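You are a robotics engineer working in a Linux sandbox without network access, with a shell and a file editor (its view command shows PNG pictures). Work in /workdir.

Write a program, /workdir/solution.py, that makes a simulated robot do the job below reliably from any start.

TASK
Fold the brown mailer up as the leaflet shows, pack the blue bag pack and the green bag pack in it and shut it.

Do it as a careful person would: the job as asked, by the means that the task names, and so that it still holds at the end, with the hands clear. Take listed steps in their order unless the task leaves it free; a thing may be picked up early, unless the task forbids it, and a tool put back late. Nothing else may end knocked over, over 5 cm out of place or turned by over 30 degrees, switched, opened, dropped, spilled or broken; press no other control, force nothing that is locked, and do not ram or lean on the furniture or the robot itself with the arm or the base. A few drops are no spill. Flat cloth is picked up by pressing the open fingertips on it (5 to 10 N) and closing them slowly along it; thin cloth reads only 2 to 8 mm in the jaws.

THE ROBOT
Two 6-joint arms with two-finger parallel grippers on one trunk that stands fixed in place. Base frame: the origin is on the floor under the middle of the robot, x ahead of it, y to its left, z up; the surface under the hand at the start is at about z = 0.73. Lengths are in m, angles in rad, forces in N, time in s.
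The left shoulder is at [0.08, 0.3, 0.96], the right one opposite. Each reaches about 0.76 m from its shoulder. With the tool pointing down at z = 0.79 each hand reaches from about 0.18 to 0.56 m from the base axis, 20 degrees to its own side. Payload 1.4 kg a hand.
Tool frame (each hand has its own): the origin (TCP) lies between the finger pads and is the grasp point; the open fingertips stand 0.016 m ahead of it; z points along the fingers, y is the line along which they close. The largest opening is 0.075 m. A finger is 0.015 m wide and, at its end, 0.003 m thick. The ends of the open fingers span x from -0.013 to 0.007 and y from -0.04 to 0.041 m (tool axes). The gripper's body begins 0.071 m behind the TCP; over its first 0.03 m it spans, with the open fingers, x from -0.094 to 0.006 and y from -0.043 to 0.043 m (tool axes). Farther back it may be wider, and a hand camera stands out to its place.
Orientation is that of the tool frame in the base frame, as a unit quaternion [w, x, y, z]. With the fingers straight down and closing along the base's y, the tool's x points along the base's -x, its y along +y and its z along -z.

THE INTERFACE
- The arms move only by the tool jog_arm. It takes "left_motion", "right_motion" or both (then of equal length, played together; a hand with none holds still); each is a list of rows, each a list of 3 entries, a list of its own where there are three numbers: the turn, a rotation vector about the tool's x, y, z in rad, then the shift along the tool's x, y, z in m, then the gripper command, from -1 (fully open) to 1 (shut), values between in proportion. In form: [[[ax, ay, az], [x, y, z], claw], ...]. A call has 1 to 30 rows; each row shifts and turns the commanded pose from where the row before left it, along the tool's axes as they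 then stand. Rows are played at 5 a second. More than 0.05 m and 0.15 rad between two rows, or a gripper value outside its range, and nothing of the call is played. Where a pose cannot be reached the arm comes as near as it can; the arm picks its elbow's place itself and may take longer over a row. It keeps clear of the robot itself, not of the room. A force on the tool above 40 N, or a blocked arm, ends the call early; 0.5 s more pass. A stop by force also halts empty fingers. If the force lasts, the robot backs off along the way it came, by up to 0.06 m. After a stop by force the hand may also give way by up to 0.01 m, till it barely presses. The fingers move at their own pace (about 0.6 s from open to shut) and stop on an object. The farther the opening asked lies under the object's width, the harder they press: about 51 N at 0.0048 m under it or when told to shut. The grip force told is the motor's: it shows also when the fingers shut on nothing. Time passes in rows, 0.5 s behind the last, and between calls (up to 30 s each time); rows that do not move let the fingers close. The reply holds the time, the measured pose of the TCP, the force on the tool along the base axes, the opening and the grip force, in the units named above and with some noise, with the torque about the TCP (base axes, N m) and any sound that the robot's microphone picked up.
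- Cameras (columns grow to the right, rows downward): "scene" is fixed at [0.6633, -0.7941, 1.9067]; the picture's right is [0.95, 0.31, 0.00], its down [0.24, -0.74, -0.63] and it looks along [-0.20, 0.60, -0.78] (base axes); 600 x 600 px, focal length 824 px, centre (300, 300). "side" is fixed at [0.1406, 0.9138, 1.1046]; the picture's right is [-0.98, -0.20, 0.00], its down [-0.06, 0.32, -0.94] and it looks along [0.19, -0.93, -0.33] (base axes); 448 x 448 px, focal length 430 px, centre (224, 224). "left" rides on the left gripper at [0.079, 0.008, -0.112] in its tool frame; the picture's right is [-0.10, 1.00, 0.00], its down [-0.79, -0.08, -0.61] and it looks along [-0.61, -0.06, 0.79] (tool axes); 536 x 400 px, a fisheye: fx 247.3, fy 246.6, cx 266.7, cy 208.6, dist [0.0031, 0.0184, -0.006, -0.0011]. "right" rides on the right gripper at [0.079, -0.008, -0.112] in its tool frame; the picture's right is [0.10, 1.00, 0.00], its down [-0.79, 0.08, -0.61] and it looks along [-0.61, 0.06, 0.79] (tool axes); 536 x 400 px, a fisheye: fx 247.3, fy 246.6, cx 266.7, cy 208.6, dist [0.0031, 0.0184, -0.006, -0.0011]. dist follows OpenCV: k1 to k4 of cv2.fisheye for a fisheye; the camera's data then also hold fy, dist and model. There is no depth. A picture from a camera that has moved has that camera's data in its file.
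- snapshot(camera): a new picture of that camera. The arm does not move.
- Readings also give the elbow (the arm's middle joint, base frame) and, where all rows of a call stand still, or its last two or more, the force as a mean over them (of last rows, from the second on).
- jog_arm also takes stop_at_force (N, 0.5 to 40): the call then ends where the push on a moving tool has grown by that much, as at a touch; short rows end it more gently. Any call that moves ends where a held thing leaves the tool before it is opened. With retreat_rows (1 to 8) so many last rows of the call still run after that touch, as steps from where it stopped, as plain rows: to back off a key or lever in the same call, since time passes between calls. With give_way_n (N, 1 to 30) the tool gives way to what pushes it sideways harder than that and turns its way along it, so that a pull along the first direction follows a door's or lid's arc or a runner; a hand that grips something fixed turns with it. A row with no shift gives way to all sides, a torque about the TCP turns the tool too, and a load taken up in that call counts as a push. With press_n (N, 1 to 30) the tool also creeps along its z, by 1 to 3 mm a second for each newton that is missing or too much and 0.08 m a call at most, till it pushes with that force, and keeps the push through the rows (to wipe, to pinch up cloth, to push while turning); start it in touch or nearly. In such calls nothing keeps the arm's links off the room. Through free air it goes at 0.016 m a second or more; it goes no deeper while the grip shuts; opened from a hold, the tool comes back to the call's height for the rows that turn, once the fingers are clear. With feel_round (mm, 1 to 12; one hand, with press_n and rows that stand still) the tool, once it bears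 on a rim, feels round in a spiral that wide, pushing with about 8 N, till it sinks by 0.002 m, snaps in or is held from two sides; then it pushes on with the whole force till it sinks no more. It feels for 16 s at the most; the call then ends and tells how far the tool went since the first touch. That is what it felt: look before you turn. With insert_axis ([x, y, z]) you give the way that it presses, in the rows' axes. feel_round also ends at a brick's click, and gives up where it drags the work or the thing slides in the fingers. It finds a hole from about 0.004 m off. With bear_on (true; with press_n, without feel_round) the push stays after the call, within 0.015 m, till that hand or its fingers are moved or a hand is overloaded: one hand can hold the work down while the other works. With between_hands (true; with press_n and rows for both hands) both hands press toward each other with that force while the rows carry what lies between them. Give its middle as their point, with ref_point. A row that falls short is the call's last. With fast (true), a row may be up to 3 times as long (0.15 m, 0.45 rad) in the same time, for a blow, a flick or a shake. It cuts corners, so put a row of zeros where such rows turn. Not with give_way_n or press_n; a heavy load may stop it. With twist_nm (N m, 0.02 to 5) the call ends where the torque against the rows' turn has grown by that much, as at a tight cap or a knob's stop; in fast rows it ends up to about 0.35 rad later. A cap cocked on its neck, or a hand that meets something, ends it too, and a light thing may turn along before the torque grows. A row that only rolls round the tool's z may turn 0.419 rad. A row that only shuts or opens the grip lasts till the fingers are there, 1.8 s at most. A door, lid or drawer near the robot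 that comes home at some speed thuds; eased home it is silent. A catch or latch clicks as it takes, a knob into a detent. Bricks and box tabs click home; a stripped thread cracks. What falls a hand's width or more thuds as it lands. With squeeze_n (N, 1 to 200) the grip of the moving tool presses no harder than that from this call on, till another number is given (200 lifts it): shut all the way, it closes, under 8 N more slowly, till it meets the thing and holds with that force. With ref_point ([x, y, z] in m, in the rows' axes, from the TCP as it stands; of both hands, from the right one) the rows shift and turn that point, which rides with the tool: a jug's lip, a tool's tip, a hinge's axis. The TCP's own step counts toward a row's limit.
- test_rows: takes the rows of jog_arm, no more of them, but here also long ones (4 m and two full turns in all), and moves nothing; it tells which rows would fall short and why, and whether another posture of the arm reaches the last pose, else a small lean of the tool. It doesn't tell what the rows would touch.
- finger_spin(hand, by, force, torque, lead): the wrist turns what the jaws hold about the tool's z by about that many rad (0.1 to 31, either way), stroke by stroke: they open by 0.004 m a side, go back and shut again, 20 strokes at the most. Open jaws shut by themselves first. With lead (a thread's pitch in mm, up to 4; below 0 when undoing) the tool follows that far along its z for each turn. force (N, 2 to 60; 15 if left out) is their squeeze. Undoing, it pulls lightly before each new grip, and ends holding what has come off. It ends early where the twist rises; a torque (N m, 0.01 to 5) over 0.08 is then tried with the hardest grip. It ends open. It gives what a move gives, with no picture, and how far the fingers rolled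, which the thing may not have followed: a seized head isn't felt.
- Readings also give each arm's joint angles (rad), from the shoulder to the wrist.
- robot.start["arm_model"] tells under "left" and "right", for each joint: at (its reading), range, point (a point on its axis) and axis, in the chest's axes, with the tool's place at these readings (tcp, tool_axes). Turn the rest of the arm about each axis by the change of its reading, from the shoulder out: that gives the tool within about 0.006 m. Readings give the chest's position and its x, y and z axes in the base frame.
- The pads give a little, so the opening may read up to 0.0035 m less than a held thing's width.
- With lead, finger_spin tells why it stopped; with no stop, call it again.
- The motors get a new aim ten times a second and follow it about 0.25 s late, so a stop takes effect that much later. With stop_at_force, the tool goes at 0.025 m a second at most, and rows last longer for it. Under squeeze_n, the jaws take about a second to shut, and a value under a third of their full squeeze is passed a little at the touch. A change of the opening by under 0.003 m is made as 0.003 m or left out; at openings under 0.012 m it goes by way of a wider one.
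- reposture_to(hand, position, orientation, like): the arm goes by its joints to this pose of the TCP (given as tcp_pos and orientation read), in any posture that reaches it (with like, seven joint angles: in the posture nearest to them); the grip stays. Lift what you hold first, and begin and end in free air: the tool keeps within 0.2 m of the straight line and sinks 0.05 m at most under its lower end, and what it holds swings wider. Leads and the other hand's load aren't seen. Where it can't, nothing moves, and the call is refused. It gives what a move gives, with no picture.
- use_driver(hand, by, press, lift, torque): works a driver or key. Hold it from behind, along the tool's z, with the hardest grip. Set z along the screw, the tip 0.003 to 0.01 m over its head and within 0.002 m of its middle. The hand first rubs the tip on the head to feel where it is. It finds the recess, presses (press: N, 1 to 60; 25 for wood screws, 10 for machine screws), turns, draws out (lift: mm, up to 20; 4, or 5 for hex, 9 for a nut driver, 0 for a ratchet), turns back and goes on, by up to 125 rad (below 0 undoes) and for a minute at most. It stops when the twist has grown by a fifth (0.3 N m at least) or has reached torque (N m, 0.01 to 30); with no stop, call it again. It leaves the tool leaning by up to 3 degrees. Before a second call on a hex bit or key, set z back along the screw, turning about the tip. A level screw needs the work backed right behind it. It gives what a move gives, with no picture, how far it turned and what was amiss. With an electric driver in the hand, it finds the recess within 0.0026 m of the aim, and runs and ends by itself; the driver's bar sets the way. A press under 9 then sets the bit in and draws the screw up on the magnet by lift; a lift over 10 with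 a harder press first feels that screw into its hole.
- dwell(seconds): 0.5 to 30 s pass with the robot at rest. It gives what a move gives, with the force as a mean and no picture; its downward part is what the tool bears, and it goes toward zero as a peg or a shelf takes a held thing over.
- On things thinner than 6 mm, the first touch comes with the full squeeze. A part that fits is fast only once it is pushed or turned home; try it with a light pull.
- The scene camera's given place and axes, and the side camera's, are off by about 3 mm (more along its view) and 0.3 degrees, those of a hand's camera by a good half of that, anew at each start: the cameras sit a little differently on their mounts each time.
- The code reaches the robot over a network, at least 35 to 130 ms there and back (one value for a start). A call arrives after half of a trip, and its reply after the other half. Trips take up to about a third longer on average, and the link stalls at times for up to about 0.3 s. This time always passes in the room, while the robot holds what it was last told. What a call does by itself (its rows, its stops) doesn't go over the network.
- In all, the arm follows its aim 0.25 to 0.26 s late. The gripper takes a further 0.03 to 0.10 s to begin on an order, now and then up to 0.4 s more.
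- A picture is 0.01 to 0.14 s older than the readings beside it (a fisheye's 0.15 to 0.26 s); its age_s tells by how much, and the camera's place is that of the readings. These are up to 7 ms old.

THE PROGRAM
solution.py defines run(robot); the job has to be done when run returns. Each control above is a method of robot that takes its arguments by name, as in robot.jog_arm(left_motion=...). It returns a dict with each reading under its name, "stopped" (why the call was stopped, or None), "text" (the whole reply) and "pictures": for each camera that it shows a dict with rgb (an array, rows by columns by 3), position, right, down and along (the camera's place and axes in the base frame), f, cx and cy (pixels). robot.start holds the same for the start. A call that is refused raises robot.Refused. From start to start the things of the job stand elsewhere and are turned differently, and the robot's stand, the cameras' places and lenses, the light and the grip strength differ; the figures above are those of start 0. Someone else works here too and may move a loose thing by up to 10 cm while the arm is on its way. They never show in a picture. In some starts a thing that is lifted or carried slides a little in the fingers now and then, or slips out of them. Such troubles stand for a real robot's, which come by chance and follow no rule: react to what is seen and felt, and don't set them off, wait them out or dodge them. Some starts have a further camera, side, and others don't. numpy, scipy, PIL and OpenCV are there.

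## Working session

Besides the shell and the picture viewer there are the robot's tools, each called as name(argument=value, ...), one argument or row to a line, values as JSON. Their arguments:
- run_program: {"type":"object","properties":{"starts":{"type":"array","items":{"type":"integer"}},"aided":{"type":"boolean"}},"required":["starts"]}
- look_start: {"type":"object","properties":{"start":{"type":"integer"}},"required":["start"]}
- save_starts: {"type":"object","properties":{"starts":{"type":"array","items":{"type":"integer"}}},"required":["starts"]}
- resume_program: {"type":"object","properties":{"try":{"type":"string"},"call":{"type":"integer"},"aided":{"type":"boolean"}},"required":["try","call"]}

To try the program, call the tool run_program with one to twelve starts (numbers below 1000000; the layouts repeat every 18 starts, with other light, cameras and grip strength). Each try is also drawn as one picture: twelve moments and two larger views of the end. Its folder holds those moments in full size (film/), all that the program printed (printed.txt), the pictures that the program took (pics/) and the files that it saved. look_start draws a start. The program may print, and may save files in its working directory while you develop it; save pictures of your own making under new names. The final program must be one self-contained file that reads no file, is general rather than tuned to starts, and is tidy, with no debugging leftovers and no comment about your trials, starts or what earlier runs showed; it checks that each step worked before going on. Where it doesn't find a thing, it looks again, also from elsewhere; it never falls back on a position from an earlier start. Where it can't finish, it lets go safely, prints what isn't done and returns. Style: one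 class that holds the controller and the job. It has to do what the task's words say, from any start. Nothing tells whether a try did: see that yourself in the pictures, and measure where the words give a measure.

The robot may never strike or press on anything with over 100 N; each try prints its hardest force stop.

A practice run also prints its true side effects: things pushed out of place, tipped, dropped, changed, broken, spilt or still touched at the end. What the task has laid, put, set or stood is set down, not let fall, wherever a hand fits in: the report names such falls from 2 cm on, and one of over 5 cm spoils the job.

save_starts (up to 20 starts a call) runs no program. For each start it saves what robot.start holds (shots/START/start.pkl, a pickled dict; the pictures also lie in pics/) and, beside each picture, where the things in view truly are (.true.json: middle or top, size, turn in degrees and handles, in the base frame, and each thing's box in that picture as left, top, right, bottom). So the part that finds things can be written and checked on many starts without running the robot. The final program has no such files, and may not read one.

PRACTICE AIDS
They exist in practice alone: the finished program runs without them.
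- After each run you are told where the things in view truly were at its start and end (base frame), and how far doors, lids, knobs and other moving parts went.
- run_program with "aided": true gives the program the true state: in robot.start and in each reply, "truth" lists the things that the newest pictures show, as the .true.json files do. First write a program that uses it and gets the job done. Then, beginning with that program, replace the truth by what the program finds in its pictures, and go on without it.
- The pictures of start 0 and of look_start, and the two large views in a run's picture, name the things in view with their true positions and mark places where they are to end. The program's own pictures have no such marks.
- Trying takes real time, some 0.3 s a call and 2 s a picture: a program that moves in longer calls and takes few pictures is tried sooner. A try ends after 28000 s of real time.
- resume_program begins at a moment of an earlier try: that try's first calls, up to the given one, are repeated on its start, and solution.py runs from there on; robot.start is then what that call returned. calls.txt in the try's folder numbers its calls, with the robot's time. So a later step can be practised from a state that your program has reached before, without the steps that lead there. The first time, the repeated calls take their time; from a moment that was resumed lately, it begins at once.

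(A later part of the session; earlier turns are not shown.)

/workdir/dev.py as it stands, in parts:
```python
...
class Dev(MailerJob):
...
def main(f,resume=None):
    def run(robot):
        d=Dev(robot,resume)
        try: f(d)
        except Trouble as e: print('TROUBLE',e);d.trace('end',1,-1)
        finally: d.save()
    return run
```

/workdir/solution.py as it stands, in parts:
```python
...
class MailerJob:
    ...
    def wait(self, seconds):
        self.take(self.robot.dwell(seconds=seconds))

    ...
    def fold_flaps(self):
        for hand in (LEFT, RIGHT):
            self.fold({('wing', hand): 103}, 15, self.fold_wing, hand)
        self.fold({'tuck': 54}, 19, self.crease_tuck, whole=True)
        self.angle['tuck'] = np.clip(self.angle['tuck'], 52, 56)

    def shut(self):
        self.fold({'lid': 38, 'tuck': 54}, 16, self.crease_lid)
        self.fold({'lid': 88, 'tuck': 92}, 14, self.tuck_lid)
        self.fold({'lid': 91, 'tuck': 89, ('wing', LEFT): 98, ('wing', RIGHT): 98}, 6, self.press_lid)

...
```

```bash
cd /workdir && sed -n 123,171p runs/118_start86/full.txt | cut -c1-330; cat dev.py | head -120; cat lg.py
```

```text
MARK green 307 t=880.5
[310] grip front wall r[-57.6  49.8  31.8] F[1.1 4.2 2. ] w2.5 | [465 -44 -49] z0 t0 back=89 front=90 Lbe=90? Lfe=90 Li=99 Lo=90? Lt=81 Rbe=90 Rfe=90 Ri=98 Ro=90 Rt=81
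[315] look [419.2   2.1  -1.2] 0.86 252 err [ 3.2 -3.9 -0.2] t0 lid=0(-1)
[318] insist 3.0 -0.6 l[ 59.5 117.7 112.2] F[ 8.2  2.3 -1.5] w64.3 | [416   6   0] z0 t1 back=91 front=91 Lbe=90 Lfe=90? Li=99 Lw=31 Lo=90 Lt=81 Rbe=90 Rfe=90 Ri=98 Ro=90 Rt=81
[320] flat l[ 51.3  52.1 114.1] F[ 5.2  3.7 -0.2] w6.7 | [417   5  -1] z-0 t0 back=91? front=90 Lbe=90 Lfe=90? Li=99 Lw=172 Lo=90? Lt=81 Rbe=90 Rfe=90 Ri=98 Ro=90 Rt=81
[325] look [420.5   3.1  -1.4] 0.75 240 err [ 3.5 -1.9 -0.4] t0 lid=1(-1) Lw=101(97)
MARK fold_wing1 325 t=924.0
[331] look [420.2   2.6  -1.2] 0.79 467 err [ 4.2 -3.4 -0.2] t0 lid=1(-1)
[334] grip front wall l[-54.7  46.   34. ] F[-2.8  2.3  2.3] w2.5 | [418   6  -1] z0 t0 back=90 front=90 Lbe=90 Lfe=90 Li=99 Lw=97 Lo=90 Lt=81 Rbe=90? Rfe=90 Ri=98 Ro=90? Rt=81
[339] look [420.1   2.7  -0.3] 0.59 237 err [ 4.1 -2.3 -0.3] t0 lid=1(-1)
[342] insist 3.0 -2.7 r[ 57.1 116.3 111.4] F[ 6.5  1.6 -1.4] w65.3 | [416   5   0] z0 t1 back=91? front=91 Lbe=90 Lfe=90 Li=99 Lw=97 Lo=90 Lt=81 Rbe=90 Rfe=90? Ri=98 Rw=42 Ro=90 Rt=81
[344] flat r[ 51.7  54.1 112.4] F[ 4.4  2.6 -1.5] w6.1 | [417   5   0] z0 t0 back=91? front=90 Lbe=90 Lfe=90 Li=99 Lw=97? Lo=90 Lt=81 Rbe=90 Rfe=90? Ri=98 Rw=172 Ro=90? Rt=81
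[349] look [420.8   3.    0.2] 0.90 228 err [ 3.8 -2.   0.2] t0 lid=1(-1) Rw=103(96)
MARK fold_wing-1 349 t=973.9
[357] look [438.2 -54.1 100. ] 0.78 437 err [ 3.2 -5.1 -0. ] t0 lid=0(-1)
[359] grip tuck flap r[ 56.7  32.9 194.2] F[-0.3  1.5  4.7] w2.2 | [435 -50 100] z-0 t0 back=90 front=90? Lbe=90 Lfe=90? Li=99 Lw=96 Lo=90? Lt=81 Rbe=90 Rfe=90? Ri=98 Rw=96 Ro=90 Rt=81
[361] tuck bent [ 6.5 -5.6  0.9] r[ 41.5  32.7 193.8] F[-1.4 -3.3  2.5] w2.2 l[55.3 -4.2 43.6] F[4.2 1.9 2.6] w0.0 | [434 -53  98] z0 t0 back=90 front=90? Lbe=90 Lfe=90? Li=99 Lw=96 Lo=90? Lt=81 Rbe=90 Rfe=90? Ri=98 Rw=96 Ro=90 Rt=81 tuck=19
[363] tuck bent [ 3.6 -4.9  0.6] r[ 36.9  31.9 187.5] F[-2.1 -0.9  2.9] w2.2 l[54.8 -5.3 44.9] F[4.  0.5 2.7] w0.0 | [435 -54  98] z0 t0 back=90 front=90? Lbe=90 Lfe=90? Li=99 Lw=96 Lo=90? Lt=81 lid=-2 Rbe=90 Rfe=90? Ri=98 Rw=96 Ro=90 Rt=81 tuck=45
[365] tuck bent [-1.6 -4.   1.7] r[ 40.7  31.1 176.7] F[-0.9 -0.6  5.3] w2.2 l[54.8 -5.3 44.8] F[4.6 1.8 2.5] w0.0 | [436 -57  99] z4 t4 back=90 front=90? Lbe=90 Lfe=90? Li=99 Lw=96 Lo=90? Lt=81 lid=-5 Rbe=90 Rfe=90? Ri=98 Rw=96 Ro=90 Rt=81 tuck=73
[367] tuck bent [-2.4 -5.4  3.4] r[ 43.8  32.5 163.3] F[-1.6  0.4  4.8] w2.2 l[55.  -5.  43.9] F[5.  2.3 1.7] w0.0 | [436 -58 100] z4 t5 back=90 front=90? Lbe=90 Lfe=90? Li=99 Lw=96 Lo=90? Lt=81 lid=-6 Rbe=90 Rfe=90? Ri=98 Rw=96 Ro=90 Rt=81 tuck=96
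[374] look [441.7 -57.8  98.6] 0.74 468 err [ 2.7 -3.8 -0.4] t0 lid=0(-1) tuck=50(52)
MARK crease_tuck 374 t=1032.8
[377] insist 2.0 -4.3 r[-33.4   2.1 115.1] F[ 0.6 -1.   5.3] w50.0 | [440 -60  99] z-0 t0 back=91 front=90 Lbe=90 Lfe=90 Li=99 Lw=96 Lo=90 Lt=81 lid=60 Rbe=90? Rfe=90? Ri=98? Rw=96 Ro=90? Rt=81 tuck=64
[379] lid bent r[-34.5   1.6 114. ] F[ 0.1 -0.1  2.8] w50.0 | [440 -60  99] z-0 t0 back=91 front=90 Lbe=90 Lfe=90 Li=99 Lw=96 Lo=90 Lt=81 lid=60 Rbe=90? Rfe=90? Ri=98? Rw=96 Ro=90? Rt=81 tuck=64
[384] look [443.9 -63.9  99.1] 0.77 387 err [ 3.9 -4.9 -0.9] t0 lid=38(35) tuck=55(56)
MARK crease_lid 384 t=1067.7
[385] placed r[-17.8   3.7 148.5] F[-0.3 -0.5  2.2] w50.2 l[59.1 -2.4 42.3] F[2.8 1.4 2.6] w0.0 | [441 -59 100] z-0 t0 back=91 front=90? Lbe=90 Lfe=90? Li=99 Lw=96 Lo=90? Lt=81 lid=38 Rbe=90 Rfe=90? Ri=98 Rw=96 Ro=90 Rt=81 tuck=60
[388] down -16.5 r[  9.5   4.7 115.3] F[-4.2  2.5  3.4] w50.4 l[54.  -2.4 44. ] F[6.  2.2 2.2] w0.0 | [442 -63  99] z-0 t0 back=90 front=90 Lbe=90 Lfe=90? Li=99 Lw=96 Lo=90? Lt=81 lid=35 Rbe=90 Rfe=90? Ri=98 Rw=96 Ro=90? Rt=81 tuck=139
[389] down -23.2 r[ 8.  14.4 95.2] F[-1.5 -0.1  2.9] w50.2 l[51.5 -2.  45.6] F[3.6 3.6 2.3] w0.0 | [441 -67  98] z-0 t0 back=90 front=90 Lbe=90 Lfe=90 Li=99 Lw=96 Lo=90 Lt=81 lid=28 Rbe=90 Rfe=90? Ri=98? Rw=96 Ro=90? Rt=81? tuck=125
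[389] WITHDRAW the tuck flap does not pass inside the front wall
[409] look [442.7 -66.7  99. ] 0.71 410 err [ 2.7 -4.7  0. ] t0 lid=31(30) tuck=73(76)
[410] placed r[ -7.9   4.7 146.1] F[-0.6 -0.8  2.6] w50.4 l[58.5 -2.2 43. ] F[3.1 3.4 2.8] w0.0 | [440 -63  99] z-0 t0 back=90 front=90? Lbe=90 Lfe=90? Li=98 Lw=96 Lo=90? Lt=81 lid=32 Rbe=90 Rfe=90? Ri=98 Rw=96 Ro=90 Rt=81 tuck=80
[413] down -23.4 r[ 18.8   6.4 118.9] F[-3.5  2.   3.6] w50.6 l[52.3 -1.1 44.2] F[6.2 1.9 2.1] w0.0 | [442 -69  98] z-0 t0 back=90 front=90? Lbe=90 Lfe=90? Li=98 Lw=96 Lo=90 Lt=81 lid=28 Rbe=90 Rfe=90? Ri=98 Rw=96 Ro=90? Rt=81 tuck=147
[413] WITHDRAW the tuck flap does not pass inside the front wall
[433] look [438.  -45.2  95.5] 0.87 381 err [ 3.  -3.2  0.5] t0 lid=29(28) tuck=81(84)
[434] placed r[ -4.    5.7 143.1] F[-1.2  0.   2.3] w49.7 l[57.6 -1.6 42.1] F[1.7 2.6 4. ] w0.0 | [435 -43  95] z-0 t0 back=90 front=90? Lbe=90 Lfe=90? Li=98 Lw=96 Lo=90? Lt=81 lid=30 Rbe=90 Rfe=90? Ri=98 Rw=96 Ro=90 Rt=81 tuck=90
[437] down -20.6 r[ 11.9   6.2 112.7] F[-5.6  4.2  1. ] w49.9 l[54.5 -2.2 43.3] F[4.9 2.3 3. ] w0.0 | [436 -45  95] z-0 t0 back=90 front=90 Lbe=90 Lfe=90? Li=98 Lw=96 Lo=90? Lt=81 lid=34 Rbe=90 Rfe=90? Ri=98 Rw=96 Ro=90? Rt=81 tuck=142
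[438] down -23.0 r[ 7.7 13.  95.3] F[-0.6 -0.4  2.2] w49.9 l[51.7 -1.7 44.6] F[3.2 2.4 2.3] w0.0 | [435 -48  95] z-0 t0 back=90 front=90 Lbe=90 Lfe=90 Li=98 Lw=96 Lo=90 Lt=81 lid=29 Rbe=90 Rfe=90? Ri=98? Rw=96 Ro=90? Rt=81? tuck=125
[438] WITHDRAW the tuck flap does not pass inside the front wall
[458] look [435.9 -51.6  93.7] 0.75 361 err [ 2.9 -4.6 -0.3] t0 lid=31(29) tuck=90(88)
[459] placed r[ -5.7   5.5 141.6] F[-0.3 -0.2  2.7] w49.9 l[59.3 -1.6 43. ] F[2.5 2.7 3.8] w0.0 | [434 -47  94] z-0 t0 back=90 front=90? Lbe=90 Lfe=90? Li=98 Lw=96 Lo=90 Lt=81 lid=30 Rbe=90 Rfe=90? Ri=98 Rw=96 Ro=90? Rt=81 tuck=90
[462] down -32.5 r[ 30.6   2.8 128.8] F[-4.5  3.7  1.7] w50.0 l[50.7 -0.  45.7] F[3.7 2.3 1.9] w0.0 | [438 -58  95] z4 t5 back=90 front=90? Lbe=90 Lfe=90? Li=98 Lw=96 Lo=90 Lt=81 lid=22 Rbe=90 Rfe=90? Ri=98 Rw=96 Ro=90? Rt=81 tuck=150
[462] WITHDRAW the tuck flap does not pass inside the front wall
[482] look [435.5 -20.5  95.6] 0.77 385 err [ 2.5 -4.5 -0.4] t0 lid=29(28) tuck=92(87)
[483] placed r[ -3.3   5.9 144.2] F[ 0.2 -0.7  3.3] w50.6 l[58.7 -2.4 43.4] F[2.5 3.3 2.4] w0.0 | [433 -17  96] z-0 t0 back=90 front=90? Lbe=90 Lfe=90? Li=98 Lw=96 Lo=90? Lt=81 lid=29 Rbe=90 Rfe=90? Ri=98 Rw=96 Ro=90 Rt=81 tuck=89
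[486] down -26.6 r[ 21.3   3.6 122.6] F[-4.9  3.7  1.7] w50.6 l[52.9 -2.2 44.3] F[4.9 2.8 2. ] w0.0 | [436 -22  96] z0 t0 back=90 front=90? Lbe=90 Lfe=90? Li=98 Lw=96 Lo=90 Lt=81 lid=26 Rbe=90 Rfe=90? Ri=98 Rw=96 Ro=90? Rt=81 tuck=148
[486] WITHDRAW the tuck flap does not pass inside the front wall
[506] look [436.8   6.6  89.9] 0.82 380 err [ 2.8 -3.4 -0.1] t0 lid=32(30) tuck=89(91)
[506] WITHDRAW a panel does not stay folded
"""dev harness: truth, marks, logs"""
import numpy as np,pickle,re
from job import *
np.set_printoptions(precision=1,suppress=True,linewidth=200)
def key(n):
    w=n.split()[2:]
    s={'left':1,'right':-1}.get(w[0])
    if s: return ({'front ear':'front ear','back ear':'back ear','outer wall':'outer','wall top':'top','inner wall':'inner','lid wing':'wing'}[' '.join(w[1:])],s)
    return w[0]
def short(k): return k if isinstance(k,str) else 'LR'[k[1]<0]+''.join(w[0] for w in k[0].split())
class Spy:
    def __init__(s,robot,job): s.r=robot;s.j=job;s.start=robot.start;s.Refused=robot.Refused
    def __getattr__(s,name):
        def f(**k):
            r=getattr(s.r,name)(**k);j=s.j
            j.n+=1;j.note(r)
            e=dict(kind=name,n=j.n,r={a:b for a,b in r.items() if a not in('pictures','truth')},truth=dict(j.truth),target=dict(j.target),error=dict(j.error),place=j.place.copy(),angle=dict(j.angle),st={a:(b.copy() if isinstance(b,(dict,set)) else b) for a,b in j.__dict__.items() if a not in('robot','log','reading','sounds','go','trace')})
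            if name=='snapshot': e.update(c=k['camera'],cam=r['pictures'][k['camera']],r={a:b for a,b in j.reading.items() if a not in('pictures','truth')},kind='snap')
            j.log.append(e)
            if r.get('stopped') or any('out of reach' in a for a in r): j.say(f"STOP {j.n} {r['stopped']} {[(a,r[a]) for a in r if 'out of reach' in a]}")
            for a in r:
                if 'sound' in a or 'hear' in a: j.say(f'SOUND {j.n} {r[a]}')
            return r
        return f
class Dev(MailerJob):
    DRY=False
    def __init__(s,robot,resume=None):
        s.n=0;s.truth={};s.log=[]
        if resume:
            if isinstance(resume[1],int):
                e=[e for e in pickle.load(open(f'/workdir/runs/{resume[0]}/log.pkl','rb'))['log'] if e['n']==resume[1]][0];st=dict(e['st'],reading=e['r'],sounds=[])
                if e['kind']=='snap':
                    e=[e for e in pickle.load(open(f'/workdir/runs/{resume[0]}/log.pkl','rb'))['log'] if e['n']==resume[1]+1][0];st.update(place=e['st']['place'],angle=e['st']['angle'])
            else: st=pickle.load(open(f'/workdir/runs/{resume[0]}/state_{resume[1]}.pkl','rb'))
            if 'cmd' in st:
                robot.start['arm_model']=st['model'];MailerJob.__init__(s,robot)
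                for h,n in NAME.items():
                    s.command[h]=st['cmd'][n];s.width[h]=(1-st['grip'][n])*37.5;s.error[h]=st['par'][n];s.target[h]=st['qc'][n];s.aim[h]=st['aim'][n];s.heading[h]=st['dir'][n];s.sightings[h]=st['obs'][n]
                s.n=st['n'];s.truth=st['truth']
            else: s.adrift=set();s.clicks=0;s.__dict__.update(st)
            if not s.DRY and 'left_tcp_pos' in robot.start: s.reading=robot.start
        else: MailerJob.__init__(s,robot)
        s.robot=Spy(robot,s);s.note(robot.start)
    def note(s,r):
        t=r.get('truth')
        if t:
            for x in (t['things'] if isinstance(t,dict) else t): s.truth[x['name']]=dict(x,n=s.n)
    def tplace(s):
        m=s.truth['brown mailer'];return np.array([m['centre'][0]*1000,m['centre'][1]*1000,wrap(m['yaw']+90)])
    def tangles(s): return {key(n):t['now'] for n,t in s.truth.items() if 'now' in t}
    def cheat(s,*cams):
        for c in cams: s.robot.snapshot(camera=c)
        s.place=s.tplace();s.angle.update(s.tangles())
    def trace(s,tag,*hands):
        o=f'[{s.n}] {tag}'
        for h in hands: o+=f" {NAME[h][0]}{s.frame()[0].T@(s.where(h)[0]-[*s.place[:2],0])} F{s.frame()[0].T@s.reading[NAME[h]+'_wrist_force']} w{s.read_width(h):.1f}"
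        if 'brown mailer' in s.truth:
            m=s.truth['brown mailer'];o+=f" | {s.tplace().round().astype(int)} z{m['centre'][2]*1000-731.5:.0f} t{m['tilt']} "+' '.join(f"{short(key(n))}={t['now']:.0f}"+('' if t['n']==s.n else '?') for n,t in sorted(s.truth.items()) if 'now' in t and abs(t['now'])>1.9 and not re.search(s.HIDE,n))
        s.say(o,tag)
    def view(s,*a,**k): pass
    def withdraw(s):
        import sys
        s.say(f'[{s.n}] WITHDRAW {sys.exc_info()[1]}');MailerJob.withdraw(s)
    QUIET=();HIDE='xx'
    def report(s,tag,*a):
        if tag=='look':
            pl,an,sh,c,un=a;o=f'[{s.n}] look {pl} {sh:.2f} {c} '
            T=s.tangles() if 'brown mailer' in s.truth else None
            if T is not None: o+=f"err {(pl-s.tplace()+180)%360-180} t{s.truth['brown mailer']['tilt']} "
            o+=' '.join(f'{short(k)}={v:.0f}'+(f"({T.get(k,0):.0f})" if T is not None else '') for k,v in an.items() if k in tuple(un)+s.loose or T is not None and abs(T.get(k,0)-v)>10)
            return s.say(o,tag)
        o=f'[{s.n}] {tag} '+' '.join(f'{x:.2f}' if isinstance(x,(float,np.floating)) else str(x) for x in a)
        if tag=='blank' and 'brown mailer' in s.truth: o+=f' err {(a[0]-s.tplace()+180)%360-180}'
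        if tag in('pack','near','laid','inside') and a[0]+' bag pack' in s.truth:
            t=s.truth[a[0]+' bag pack'];o+=f" err {(a[1]-[t['centre'][0]*1000,t['centre'][1]*1000,t['yaw']]+90)%180-90}"
        s.say(o,tag)
    def say(s,o,tag=''):
        open('full.txt','a').write(o+'\n')
        if not(s.QUIET is True or tag in s.QUIET): print(o)
    def snap(s,*cams):
        for c in cams: s.robot.snapshot(camera=c)
    def mark(s,name):
        st={k:v for k,v in s.__dict__.items() if k not in('robot','log','go','trace')};st['reading']={k:v for k,v in s.reading.items() if k!='pictures'}
        pickle.dump(st,open(f'state_{name}.pkl','wb'));s.say(f"MARK {name} {s.n} t={s.reading.get('time_s')}",'mark')
    def save(s): pickle.dump(dict(log=s.log,links=s.links,truth=s.truth),open('log.pkl','wb'))
    def route(s,hand,legs):
        st=MailerJob.route(s,hand,legs)
        if st and not s.DRY:
            q=min((x[0] for x in st),key=lambda q:s.slack(hand,q))
            if s.slack(hand,q)<.01:
                import sys;f=sys._getframe(1);names=[]
                while f: names.append(f.f_code.co_name);f=f.f_back
                s.say(f'TIGHT {s.n} {NAME[hand]} {s.slack(hand,q):.2f} {np.array2string(q,precision=2)} {[n for n in names if n not in("go","<dictcomp>")][:2]}')
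        return st
    def out_of_reach(s,routes):
        for h,st in routes.items():
            for i,x in enumerate(st):
                if s.slack(h,x[0])<-.05: (print if s.DRY else s.say)(f'REACH {s.n} {NAME[h]} {i} {len(st)} {np.array2string(x[0],precision=2)}');break
        if not s.DRY: raise Trouble('reach')
def main(f,resume=None):
    def run(robot):
        d=Dev(robot,resume)
        try: f(d)
        except Trouble as e: print('TROUBLE',e);d.trace('end',1,-1)
        finally: d.save()
    return run
import pickle,sys,glob,numpy as np
from kin import *
np.set_printoptions(precision=1,suppress=True,linewidth=200)
run=sys.argv[1] if sys.argv[1]!='-' else sorted(glob.glob('runs/*'))[-1][5:]
D=pickle.load(open(f'runs/{run}/log.pkl','rb'))
known=('tcp_pos','orientation','wrist_force','ft_torque','grip_width','finger_force','joint angles','elbow','chest','time_s','joints allow')
for e in D['log']:
    if e['kind']=='jog' and int(sys.argv[2])<=e['n']<=int(sys.argv[3]):
        r=e['r'];print(e['n'],r['time_s'],*[np.degrees(e['qc'][h]-np.array(r[h+'_joint angles'])[J]) for h in('left','right')],[l for l in r['text'].split('\n') if not any(k in l for k in known)])
```

```bash
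cd /workdir; cat build.py; cat final.py | head -40; sed -n '/def tuck_lid/,/def press_lid/p' src/7_lid.py; for s in 81 86 87 88 89 90 93 95; do grep "MARK crease_lid" runs/118_start$s/full.txt; done
```

```text
import glob
open('/workdir/job.py','w').write(''.join(open(f).read() for f in sorted(glob.glob('/workdir/src/*.py'))))
"""src -> final_solution.py without the dev hooks"""
import build,re,ast
s=open('job.py').read()
s=re.sub(r"(?m)^ *self\.(trace|report|view|snap|mark)\(.*\n","",s)
a="            self.out_of_reach(routes)\n";assert a in s
s=s.replace(a,"            raise Trouble('a pose is out of reach')\n")
a="    def out_of_reach(self, routes):\n        raise Trouble('a pose is out of reach')\n\n";assert a in s
s=s.replace(a,"")
tree=ast.parse(s)
open('final_solution.py','w').write(s)
for f in ast.walk(tree):
    if isinstance(f,ast.FunctionDef):
        st={n.id for n in ast.walk(f) if isinstance(n,ast.Name) and isinstance(n.ctx,ast.Store)}|{a.arg for a in f.args.args}
        ld={n.id for n in ast.walk(f) if isinstance(n,ast.Name) and isinstance(n.ctx,ast.Load)}
        if st-ld-{'_','self'}: print('unused',f.name,st-ld-{'_','self'})
defs={n.name for n in ast.walk(tree) if isinstance(n,ast.FunctionDef)}
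attrs={n.attr for n in ast.walk(tree) if isinstance(n,ast.Attribute) and isinstance(n.ctx,ast.Load)}|{n.id for n in ast.walk(tree) if isinstance(n,ast.Name) and isinstance(n.ctx,ast.Load)}
print('never called',defs-attrs)
own={n.attr for n in ast.walk(tree) if isinstance(n,ast.Attribute) and isinstance(n.value,ast.Name) and n.value.id=='self'}
stored={n.attr for n in ast.walk(tree) if isinstance(n,ast.Attribute) and isinstance(n.ctx,ast.Store)}
print('undefined',own-defs-stored)
print('unused globals',{t.id for n in tree.body if isinstance(n,ast.Assign) for t in ast.walk(n) if isinstance(t,ast.Name) and isinstance(t.ctx,ast.Store)}-attrs)
print(len(s.splitlines()),'lines, longest',max(map(len,s.splitlines())))
    def tuck_lid(self):
        """Push the tuck flap in over the front wall, against the other hand; the rear finger presses the lid down."""
        def rear(x, z, roll, force=(0, 0), width=50, **more):
            return self.leg((x, 0, z), (-90, roll, -35), width, fingertip(1, 50), (force[0], 0, -force[1]), **more)

        self.face_lid()
        level, most = ((44, 6.5), (41, 7.3), (46, 6), (39, 8), (43, 7))[self.attempt]
        lid, tuck = self.angle['lid'], min(self.angle['tuck'], 80)
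        self.go({RIGHT: [dict(self.on_tuck(lid, tuck, 35, height=35), swing=True), self.on_tuck(lid, tuck, 35, pace=8)],
                 LEFT: self.stop_approach()})
        self.trace('placed', RIGHT, LEFT)
        shares = np.arange(1, 7) / 6
        push = [self.on_tuck(np.interp(share, (0, 0.6), (lid, level)), tuck + share * (114 - tuck), 35,
                             (most * share, 1.5), rows=2) for share in shares]
        self.go({RIGHT: push, LEFT: [self.back_stop(0, max(most * share - 2, 0), rows=2) for share in shares]}, rest=1)
        self.snap('right')
        for leg in [push[-1]] + [self.on_tuck(angle, 114, 35, (most, 2.5), rows=4) for angle in (54, 62, 69)]:
            self.go({RIGHT: leg})
            self.trace(f'down {self.shortfall(RIGHT, leg):.1f}', RIGHT, LEFT)
            if not -22 < self.shortfall(RIGHT, leg) < 7:
                raise Trouble('the tuck flap does not pass inside the front wall')
        self.go({RIGHT: [rear(0, 79, 16, (0, 4), rows=4), rear(-15, 83, 10, (-2, 4), rows=4),
                         rear(-28, 82, 5, (-2, 5), rows=4), rear(-28, 64, 5, (0, 7), rows=5)],
                 LEFT: self.back_stop(0, rows=4)})
        self.wait(10)
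        self.snap('right')
        self.trace('held', RIGHT, LEFT)
        self.go({RIGHT: [rear(-28, 66, 5, rows=4), rear(-35, 150, 10, width=70)], LEFT: self.stop_retreat()})

    def press_lid(self):
MARK crease_lid 392 t=1061.7
MARK crease_lid 384 t=1067.7
MARK crease_lid 403 t=1044.3
MARK crease_lid 408 t=1106.5
MARK crease_lid 397 t=1069.4
MARK crease_lid 402 t=1129.7
MARK crease_lid 415 t=1091.5
MARK crease_lid 435 t=1115.2
```

```bash
cd /workdir && for s in 76 80; do sed -n '/MARK crease_lid/,$p' runs/117_start$s/full.txt | cut -c1-300 | sed -E 's/ (Lbe|Lfe|Li|Lo|Lt|Rbe|Rfe|Ri|Ro|Rt)=[0-9]+\??//g'; done; for s in 76 77 78 79 80 81 82 83 84 85 93 95; do grep -A1 "MARK crease_lid" runs/117_start$s/full.txt | tr '\n' ' ' | sed -E 's/placed.*Lw=([0-9]+).*Rw=([0-9]+).*/\1 \2/'; echo " $s"; done
```

```text
MARK crease_lid 410 t=1141.6
[411] placed r[-19.6   0.3 151.2] F[-1.4 -0.2  2.1] w49.9 l[59.9  0.4 41. ] F[3.3 2.1 3. ] w0.0 | [446 -65 100] z-0 t0 back=91 front=90? Lw=103 lid=36 Rw=103 tuck=59
[414] down -2.1 r[ -5.1   1.8 113.9] F[-8.3  2.9  5.7] w50.6 l[59.   0.2 38.7] F[7.7 2.  2.9] w0.0 | [446 -65 100] z-0 t0 back=91 front=90 Lw=103 lid=43 Rw=103 tuck=116
[415] down -1.4 r[-13.7   2.   96.5] F[-4.1 -0.1  5.3] w50.4 l[59.   0.2 38.7] F[8.2 2.2 2. ] w0.0 | [447 -65 100] z-0 t0 back=91 front=90 Lw=103 lid=55 Rw=103 tuck=116
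[416] down -1.3 r[-16.8   1.2  83.5] F[-4.1 -1.1  4.5] w50.4 l[59.   0.2 38.7] F[7.4 2.  2.4] w0.0 | [447 -65 100] z-0 t0 back=91 front=90 Lw=103 lid=63 Rw=103 tuck=116
[417] down -1.6 r[-17.1   2.1  73.3] F[-3.1 -0.5  5.2] w50.6 l[59.   0.2 38.4] F[8.3 2.2 3.3] w0.0 | [447 -65 100] z-0 t0 back=91 front=90 Lw=103 lid=68 Rw=103 tuck=116
STOP 418 stopped in row 8 (right hand): the held thing left the tool; the commanded pose is now the measured one []
[421] held r[-62.8   8.8  60.2] F[-3.5  2.9 16. ] w49.9 l[59.2  1.4 41.4] F[-1.5 -2.  -2.2] w0.0 | [442 -97 103] z-0 t0 back=91 front=89 Lw=103 lid=92 Rw=103 tuck=88
[428] look [442.3 -94.2 101.6] 0.89 297 err [ 0.3  0.8 -1.4] t0 lid=90(92) tuck=92(88)
MARK tuck_lid 428 t=1182.1
[430] pressed r[-29.6   5.6  59.4] F[-1.6  1.3 15.7] w0.0 | [442 -95 103] z-0 t0 back=91 front=89 Lw=103 lid=92 Rw=103 tuck=88
[435] look [442.3 -93.8 101.8] 0.84 317 err [ 0.3  1.2 -1.2] t0 lid=92(92) tuck=89(88) Lw=98(103) Rw=98(103)
MARK press_lid 435 t=1215.2
MARK crease_lid 406 t=1105.8
[407] placed r[-17.3   0.5 151.4] F[-0.5 -0.   2.4] w50.0 l[57.   3.2 41.3] F[2.6 2.2 3.1] w0.0 | [436 -48  99] z-0 t0 back=91 front=90? Lw=103 lid=36 Rw=103 tuck=58
[410] down 2.5 r[ -9.6   1.4 113.8] F[-9.5  5.1  5.4] w50.5 l[55.7  1.3 41.4] F[8.7 1.  2.5] w0.0 | [436 -46  99] z0 t0 back=91 front=90 Lw=103 lid=49 Rw=103 tuck=116
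[411] down 3.0 r[-16.7  -3.4 100.5] F[-5.1 -0.6  5.4] w50.4 l[55.7  1.3 41.4] F[7.1 1.5 2.7] w0.0 | [439 -45 100] z-0 t0 back=90 front=90 Lw=103 lid=59 Rw=103 tuck=116
[412] down 2.3 r[-19.7  -3.   85.8] F[-4.5  0.3  4.3] w50.4 l[55.7  1.3 41.4] F[7.7 0.2 1.6] w0.0 | [439 -45 100] z-0 t0 back=91 front=90 Lw=103 lid=67 Rw=103 tuck=116
[413] down 1.5 r[-20.4  -3.1  72.9] F[-4.3 -0.3  3.3] w50.4 l[55.5  1.  41.6] F[7.2 1.4 1.3] w0.0 | [439 -45 100] z-0 t0 back=91 front=90 Lw=103 lid=75 Rw=103 tuck=116
[416] held r[-61.8  10.3  58.9] F[-1.8  4.  16.1] w49.9 l[53.3  1.9 41.1] F[1.2 1.5 1.9] w0.0 | [433 -78 102] z-0 t0 back=91 front=89 Lw=103 lid=92 Rw=103 tuck=88
[421] look [442.6 -75.1 101.1] 0.99 219 err [9.6 0.9 0.1] t0 lid=91(92) tuck=92(88)
MARK tuck_lid 421 t=1142.3
[423] pressed r[-27.5   5.7  58.9] F[-0.7  1.4 13.6] w0.0 | [433 -76 101] z-0 t0 back=91 front=89 Lw=103 lid=92 Rw=103 tuck=88
[428] look [442.5 -69.9 102. ] 0.85 251 err [9.5 6.1 1. ] t0 lid=92(92) tuck=89(88) Lw=98(103) Rw=98(103)
MARK press_lid 428 t=1175.0
MARK crease_lid 410 t=1141.6 [411] 103 103 76
MARK crease_lid 468 t=1227.5 [469] 103 102 77
MARK crease_lid 444 t=1235.8 [445] 102 102 78
 79
MARK crease_lid 406 t=1105.8 [407] 103 103 80
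 81
MARK crease_lid 398 t=1072.9 [399] 103 100 82
MARK crease_lid 405 t=1085.0 [406] 100 103 83
MARK crease_lid 414 t=1113.5 [415] 103 102 84
MARK crease_lid 384 t=1043.9 [385] 102 103 85
MARK crease_lid 416 t=1109.3 [417] 102 103 93
MARK crease_lid 410 t=1109.1 [411] 103 103 95
```

```bash
cd /workdir && python build.py
cat > hold.py <<'E'
import sys; sys.path.insert(0,'/workdir')
from dev import *
HOLD=1.5
def f(d):
    d.QUIET=('look','mark','grip front wall','grip tuck flap','flat','lid bent')
    d.HIDE='ear|wall'
    Dev.wait=lambda s,t: MailerJob.wait(s,HOLD if t==20 else t)
    say=Dev.say
    Dev.say=lambda s,o,tag='': say(s,o,'look' if tag.startswith(('tuck bent','insist')) else tag)
    d.fold_flaps()
    Dev.wait=MailerJob.wait
    d.shut()
run=main(f,('118_start86','green'))
E
cp hold.py solution.py
```

```text
(no output)
```

resume_program(
  try="118_start86",
  call=307,
  aided=true,
)

```text
start 86: the program ran to its end; ended at 1140 s after 99 calls; force stops 0; side effects: none; picture: runs/120_start86/film.png
truly, at the start (base frame, m): brown mailer middle [0.445, -0.003, 0.731], turned -71.0 degrees; blue bag pack middle [0.562, 0.377, 0.738], turned 42.0 degrees; brown mailer inside top [0.449, -0.002, 0.733], turned -71.0 degrees; green bag pack middle [0.608, -0.293, 0.738], turned 153.0 degrees; brown mailer left front ear middle [0.33, 0.077, 0.731], turned to -0.0 degrees (shut 90.0, open 0.0); brown mailer left inner wall middle [0.383, 0.175, 0.731], turned to 0.0 degrees (shut 90.0, open 0.0); brown mailer left wall top middle [0.393, 0.144, 0.731], turned to 0.0 degrees (shut 90.0, open 0.0); brown mailer left outer wall middle [0.404, 0.113, 0.731], turned to -0.0 degrees (shut 90.0, open 0.0); brown mailer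 left back ear middle [0.485, 0.132, 0.731], turned to 0.0 degrees (shut 90.0, open 0.0); brown mailer front wall middle [0.366, -0.03, 0.731], turned to 0.0 degrees (shut 90.0, open 0.0); brown mailer back wall middle [0.524, 0.025, 0.731], turned to -0.0 degrees (shut 90.0, open 0.0); brown mailer left lid wing middle [0.567, 0.15, 0.731], turned to 0.0 degrees (shut 90.0, open 0.0); brown mailer right front ear middle [0.405, -0.137, 0.731], turned to -0.0 degrees (shut 90.0, open 0.0); brown mailer lid middle [0.601, 0.052, 0.731], turned to -0.0 degrees (shut 90.0, open 0.0); brown mailer right outer wall middle [0.486, -0.119, 0.731], turned to -0.0 degrees (shut 90.0, open 0.0); brown mailer right back ear middle [0.56, -0.083, 0.731], turned to 0.0 degrees (shut 90.0, open 0.0)
truly, at the end (base frame, m): brown mailer middle [0.44, -0.09, 0.731], turned 13.0 degrees; blue bag pack middle [0.441, -0.089, 0.741], turned 13.0 degrees; brown mailer inside top [0.439, -0.086, 0.733], turned 13.0 degrees; green bag pack middle [0.447, -0.083, 0.758], turned 14.0 degrees; brown mailer left front ear middle [0.36, -0.14, 0.76], turned to 89.5 degrees (shut 90.0, open 0.0); brown mailer left wall top middle [0.353, -0.11, 0.791], turned to 80.7 degrees (shut 90.0, open 0.0); brown mailer left outer wall middle [0.349, -0.111, 0.761], turned to 89.6 degrees (shut 90.0, open 0.0); brown mailer left inner wall middle [0.356, -0.11, 0.763], turned to 98.5 degrees (shut 90.0, open 0.0); brown mailer left lid wing middle [0.363, -0.107, 0.767], turned to 98.4 degrees (shut 90.0, open 0.0); brown mailer front wall middle [0.453, -0.142, 0.761], turned to 89.4 degrees (shut 90.0, open 0.0); brown mailer tuck flap middle [0.452, -0.139, 0.76], turned to 88.1 degrees (shut 90.0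, open 0.0); brown mailer left back ear middle [0.346, -0.081, 0.759], turned to 89.5 degrees (shut 90.0, open 0.0); brown mailer lid middle [0.44, -0.089, 0.788], turned to 91.5 degrees (shut 90.0, open 0.0); brown mailer right front ear middle [0.535, -0.098, 0.76], turned to 89.5 degrees (shut 90.0, open 0.0); brown mailer back wall middle [0.428, -0.038, 0.761], turned to 91.0 degrees (shut 90.0, open 0.0); brown mailer right wall top middle [0.528, -0.069, 0.791], turned to 80.8 degrees (shut 90.0, open 0.0)
truly, parts that move: brown mailer left front ear turns from 90 (shut) to 0 (open) degrees: -0 at the start, -18.9 to 153.9 on the way, 89.5 at the end; brown mailer left inner wall turns from 90 (shut) to 0 (open) degrees: 0 at the start, 0 to 108.9 on the way, 98.5 at the end; brown mailer left wall top turns from 90 (shut) to 0 (open) degrees: 0 at the start, 0 to 96.2 on the way, 80.7 at the end; brown mailer left outer wall turns from 90 (shut) to 0 (open) degrees: -0 at the start, -0 to 90.5 on the way, 89.6 at the end; brown mailer left back ear turns from 90 (shut) to 0 (open) degrees: 0 at the start, -26.9 to 151.7 on the way, 89.5 at the end; brown mailer front wall turns from 90 (shut) to 0 (open) degrees: 0 at the start, 0 to 144.8 on the way, 89.4 at the end; brown mailer back wall turns from 90 (shut) to 0 (open) degrees: -0 at the start, -0 to 148.6 on the way, 91 at the end; brown mailer left lid wing turns from 90 (shut) to 0 (open) degrees: 0 at the start, -7.5 to 172 on the way, 98.4 at the end
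[385] placed r[-18.2   3.9 148.1] F[-0.4 -0.5  2.9] w50.2 l[59.5 -0.3 41.8] F[2.5 2.2 3.8] w0.0 | [440 -61 101] z-0 t0 Lw=98 lid=39 Rw=99 tuck=59
[388] down -1.5 r[ -6.4   5.7 110.7] F[-8.   1.8  5.6] w50.8 l[58.8 -1.9 40.9] F[8.  1.7 2.2] w0.0 | [440 -61 101] z-0 t0 Lw=98 lid=48 Rw=99 tuck=116
[389] down -1.5 r[-14.5   4.2  94. ] F[-5.4 -0.7  5.4] w50.6 l[58.4 -2.5 41.4] F[7.4 1.7 3. ] w0.0 | [440 -61 101] z-0 t0 Lw=98 lid=59 Rw=99 tuck=116
[390] down -2.6 r[-16.8   5.2  79.9] F[-4.1 -0.9  4.2] w50.6 l[58.4 -2.5 41.4] F[7.3 1.3 2.7] w0.0 | [440 -61 101] z-0 t0 Lw=98 lid=67 Rw=99 tuck=116
[391] down -3.2 r[-17.2   6.   68.3] F[-4.6 -0.8  4. ] w50.6 l[58.4 -2.5 41.4] F[7.1 1.4 2.6] w0.0 | [440 -61 101] z-0 t0 Lw=98 lid=74 Rw=99 tuck=116
[394] held r[-58.7   9.5  59.3] F[-1.7  4.1 17.2] w50.2 l[57.5 -1.9 40.9] F[2.3 1.6 3. ] w0.0 | [440 -91 103] z-0 t0 Lw=98 lid=92 Rw=99 tuck=88
[401] pressed r[-25.3   5.4  60.1] F[-0.1  2.2 16.3] w0.0 | [440 -90 103] z-0 t0 Lw=98 lid=92 Rw=99 tuck=88
```

```bash
cd /workdir && sed -i 's/^HOLD=.*/HOLD=1.0/' hold.py && cp hold.py solution.py && grep HOLD= solution.py
```

```text
HOLD=1.0
```

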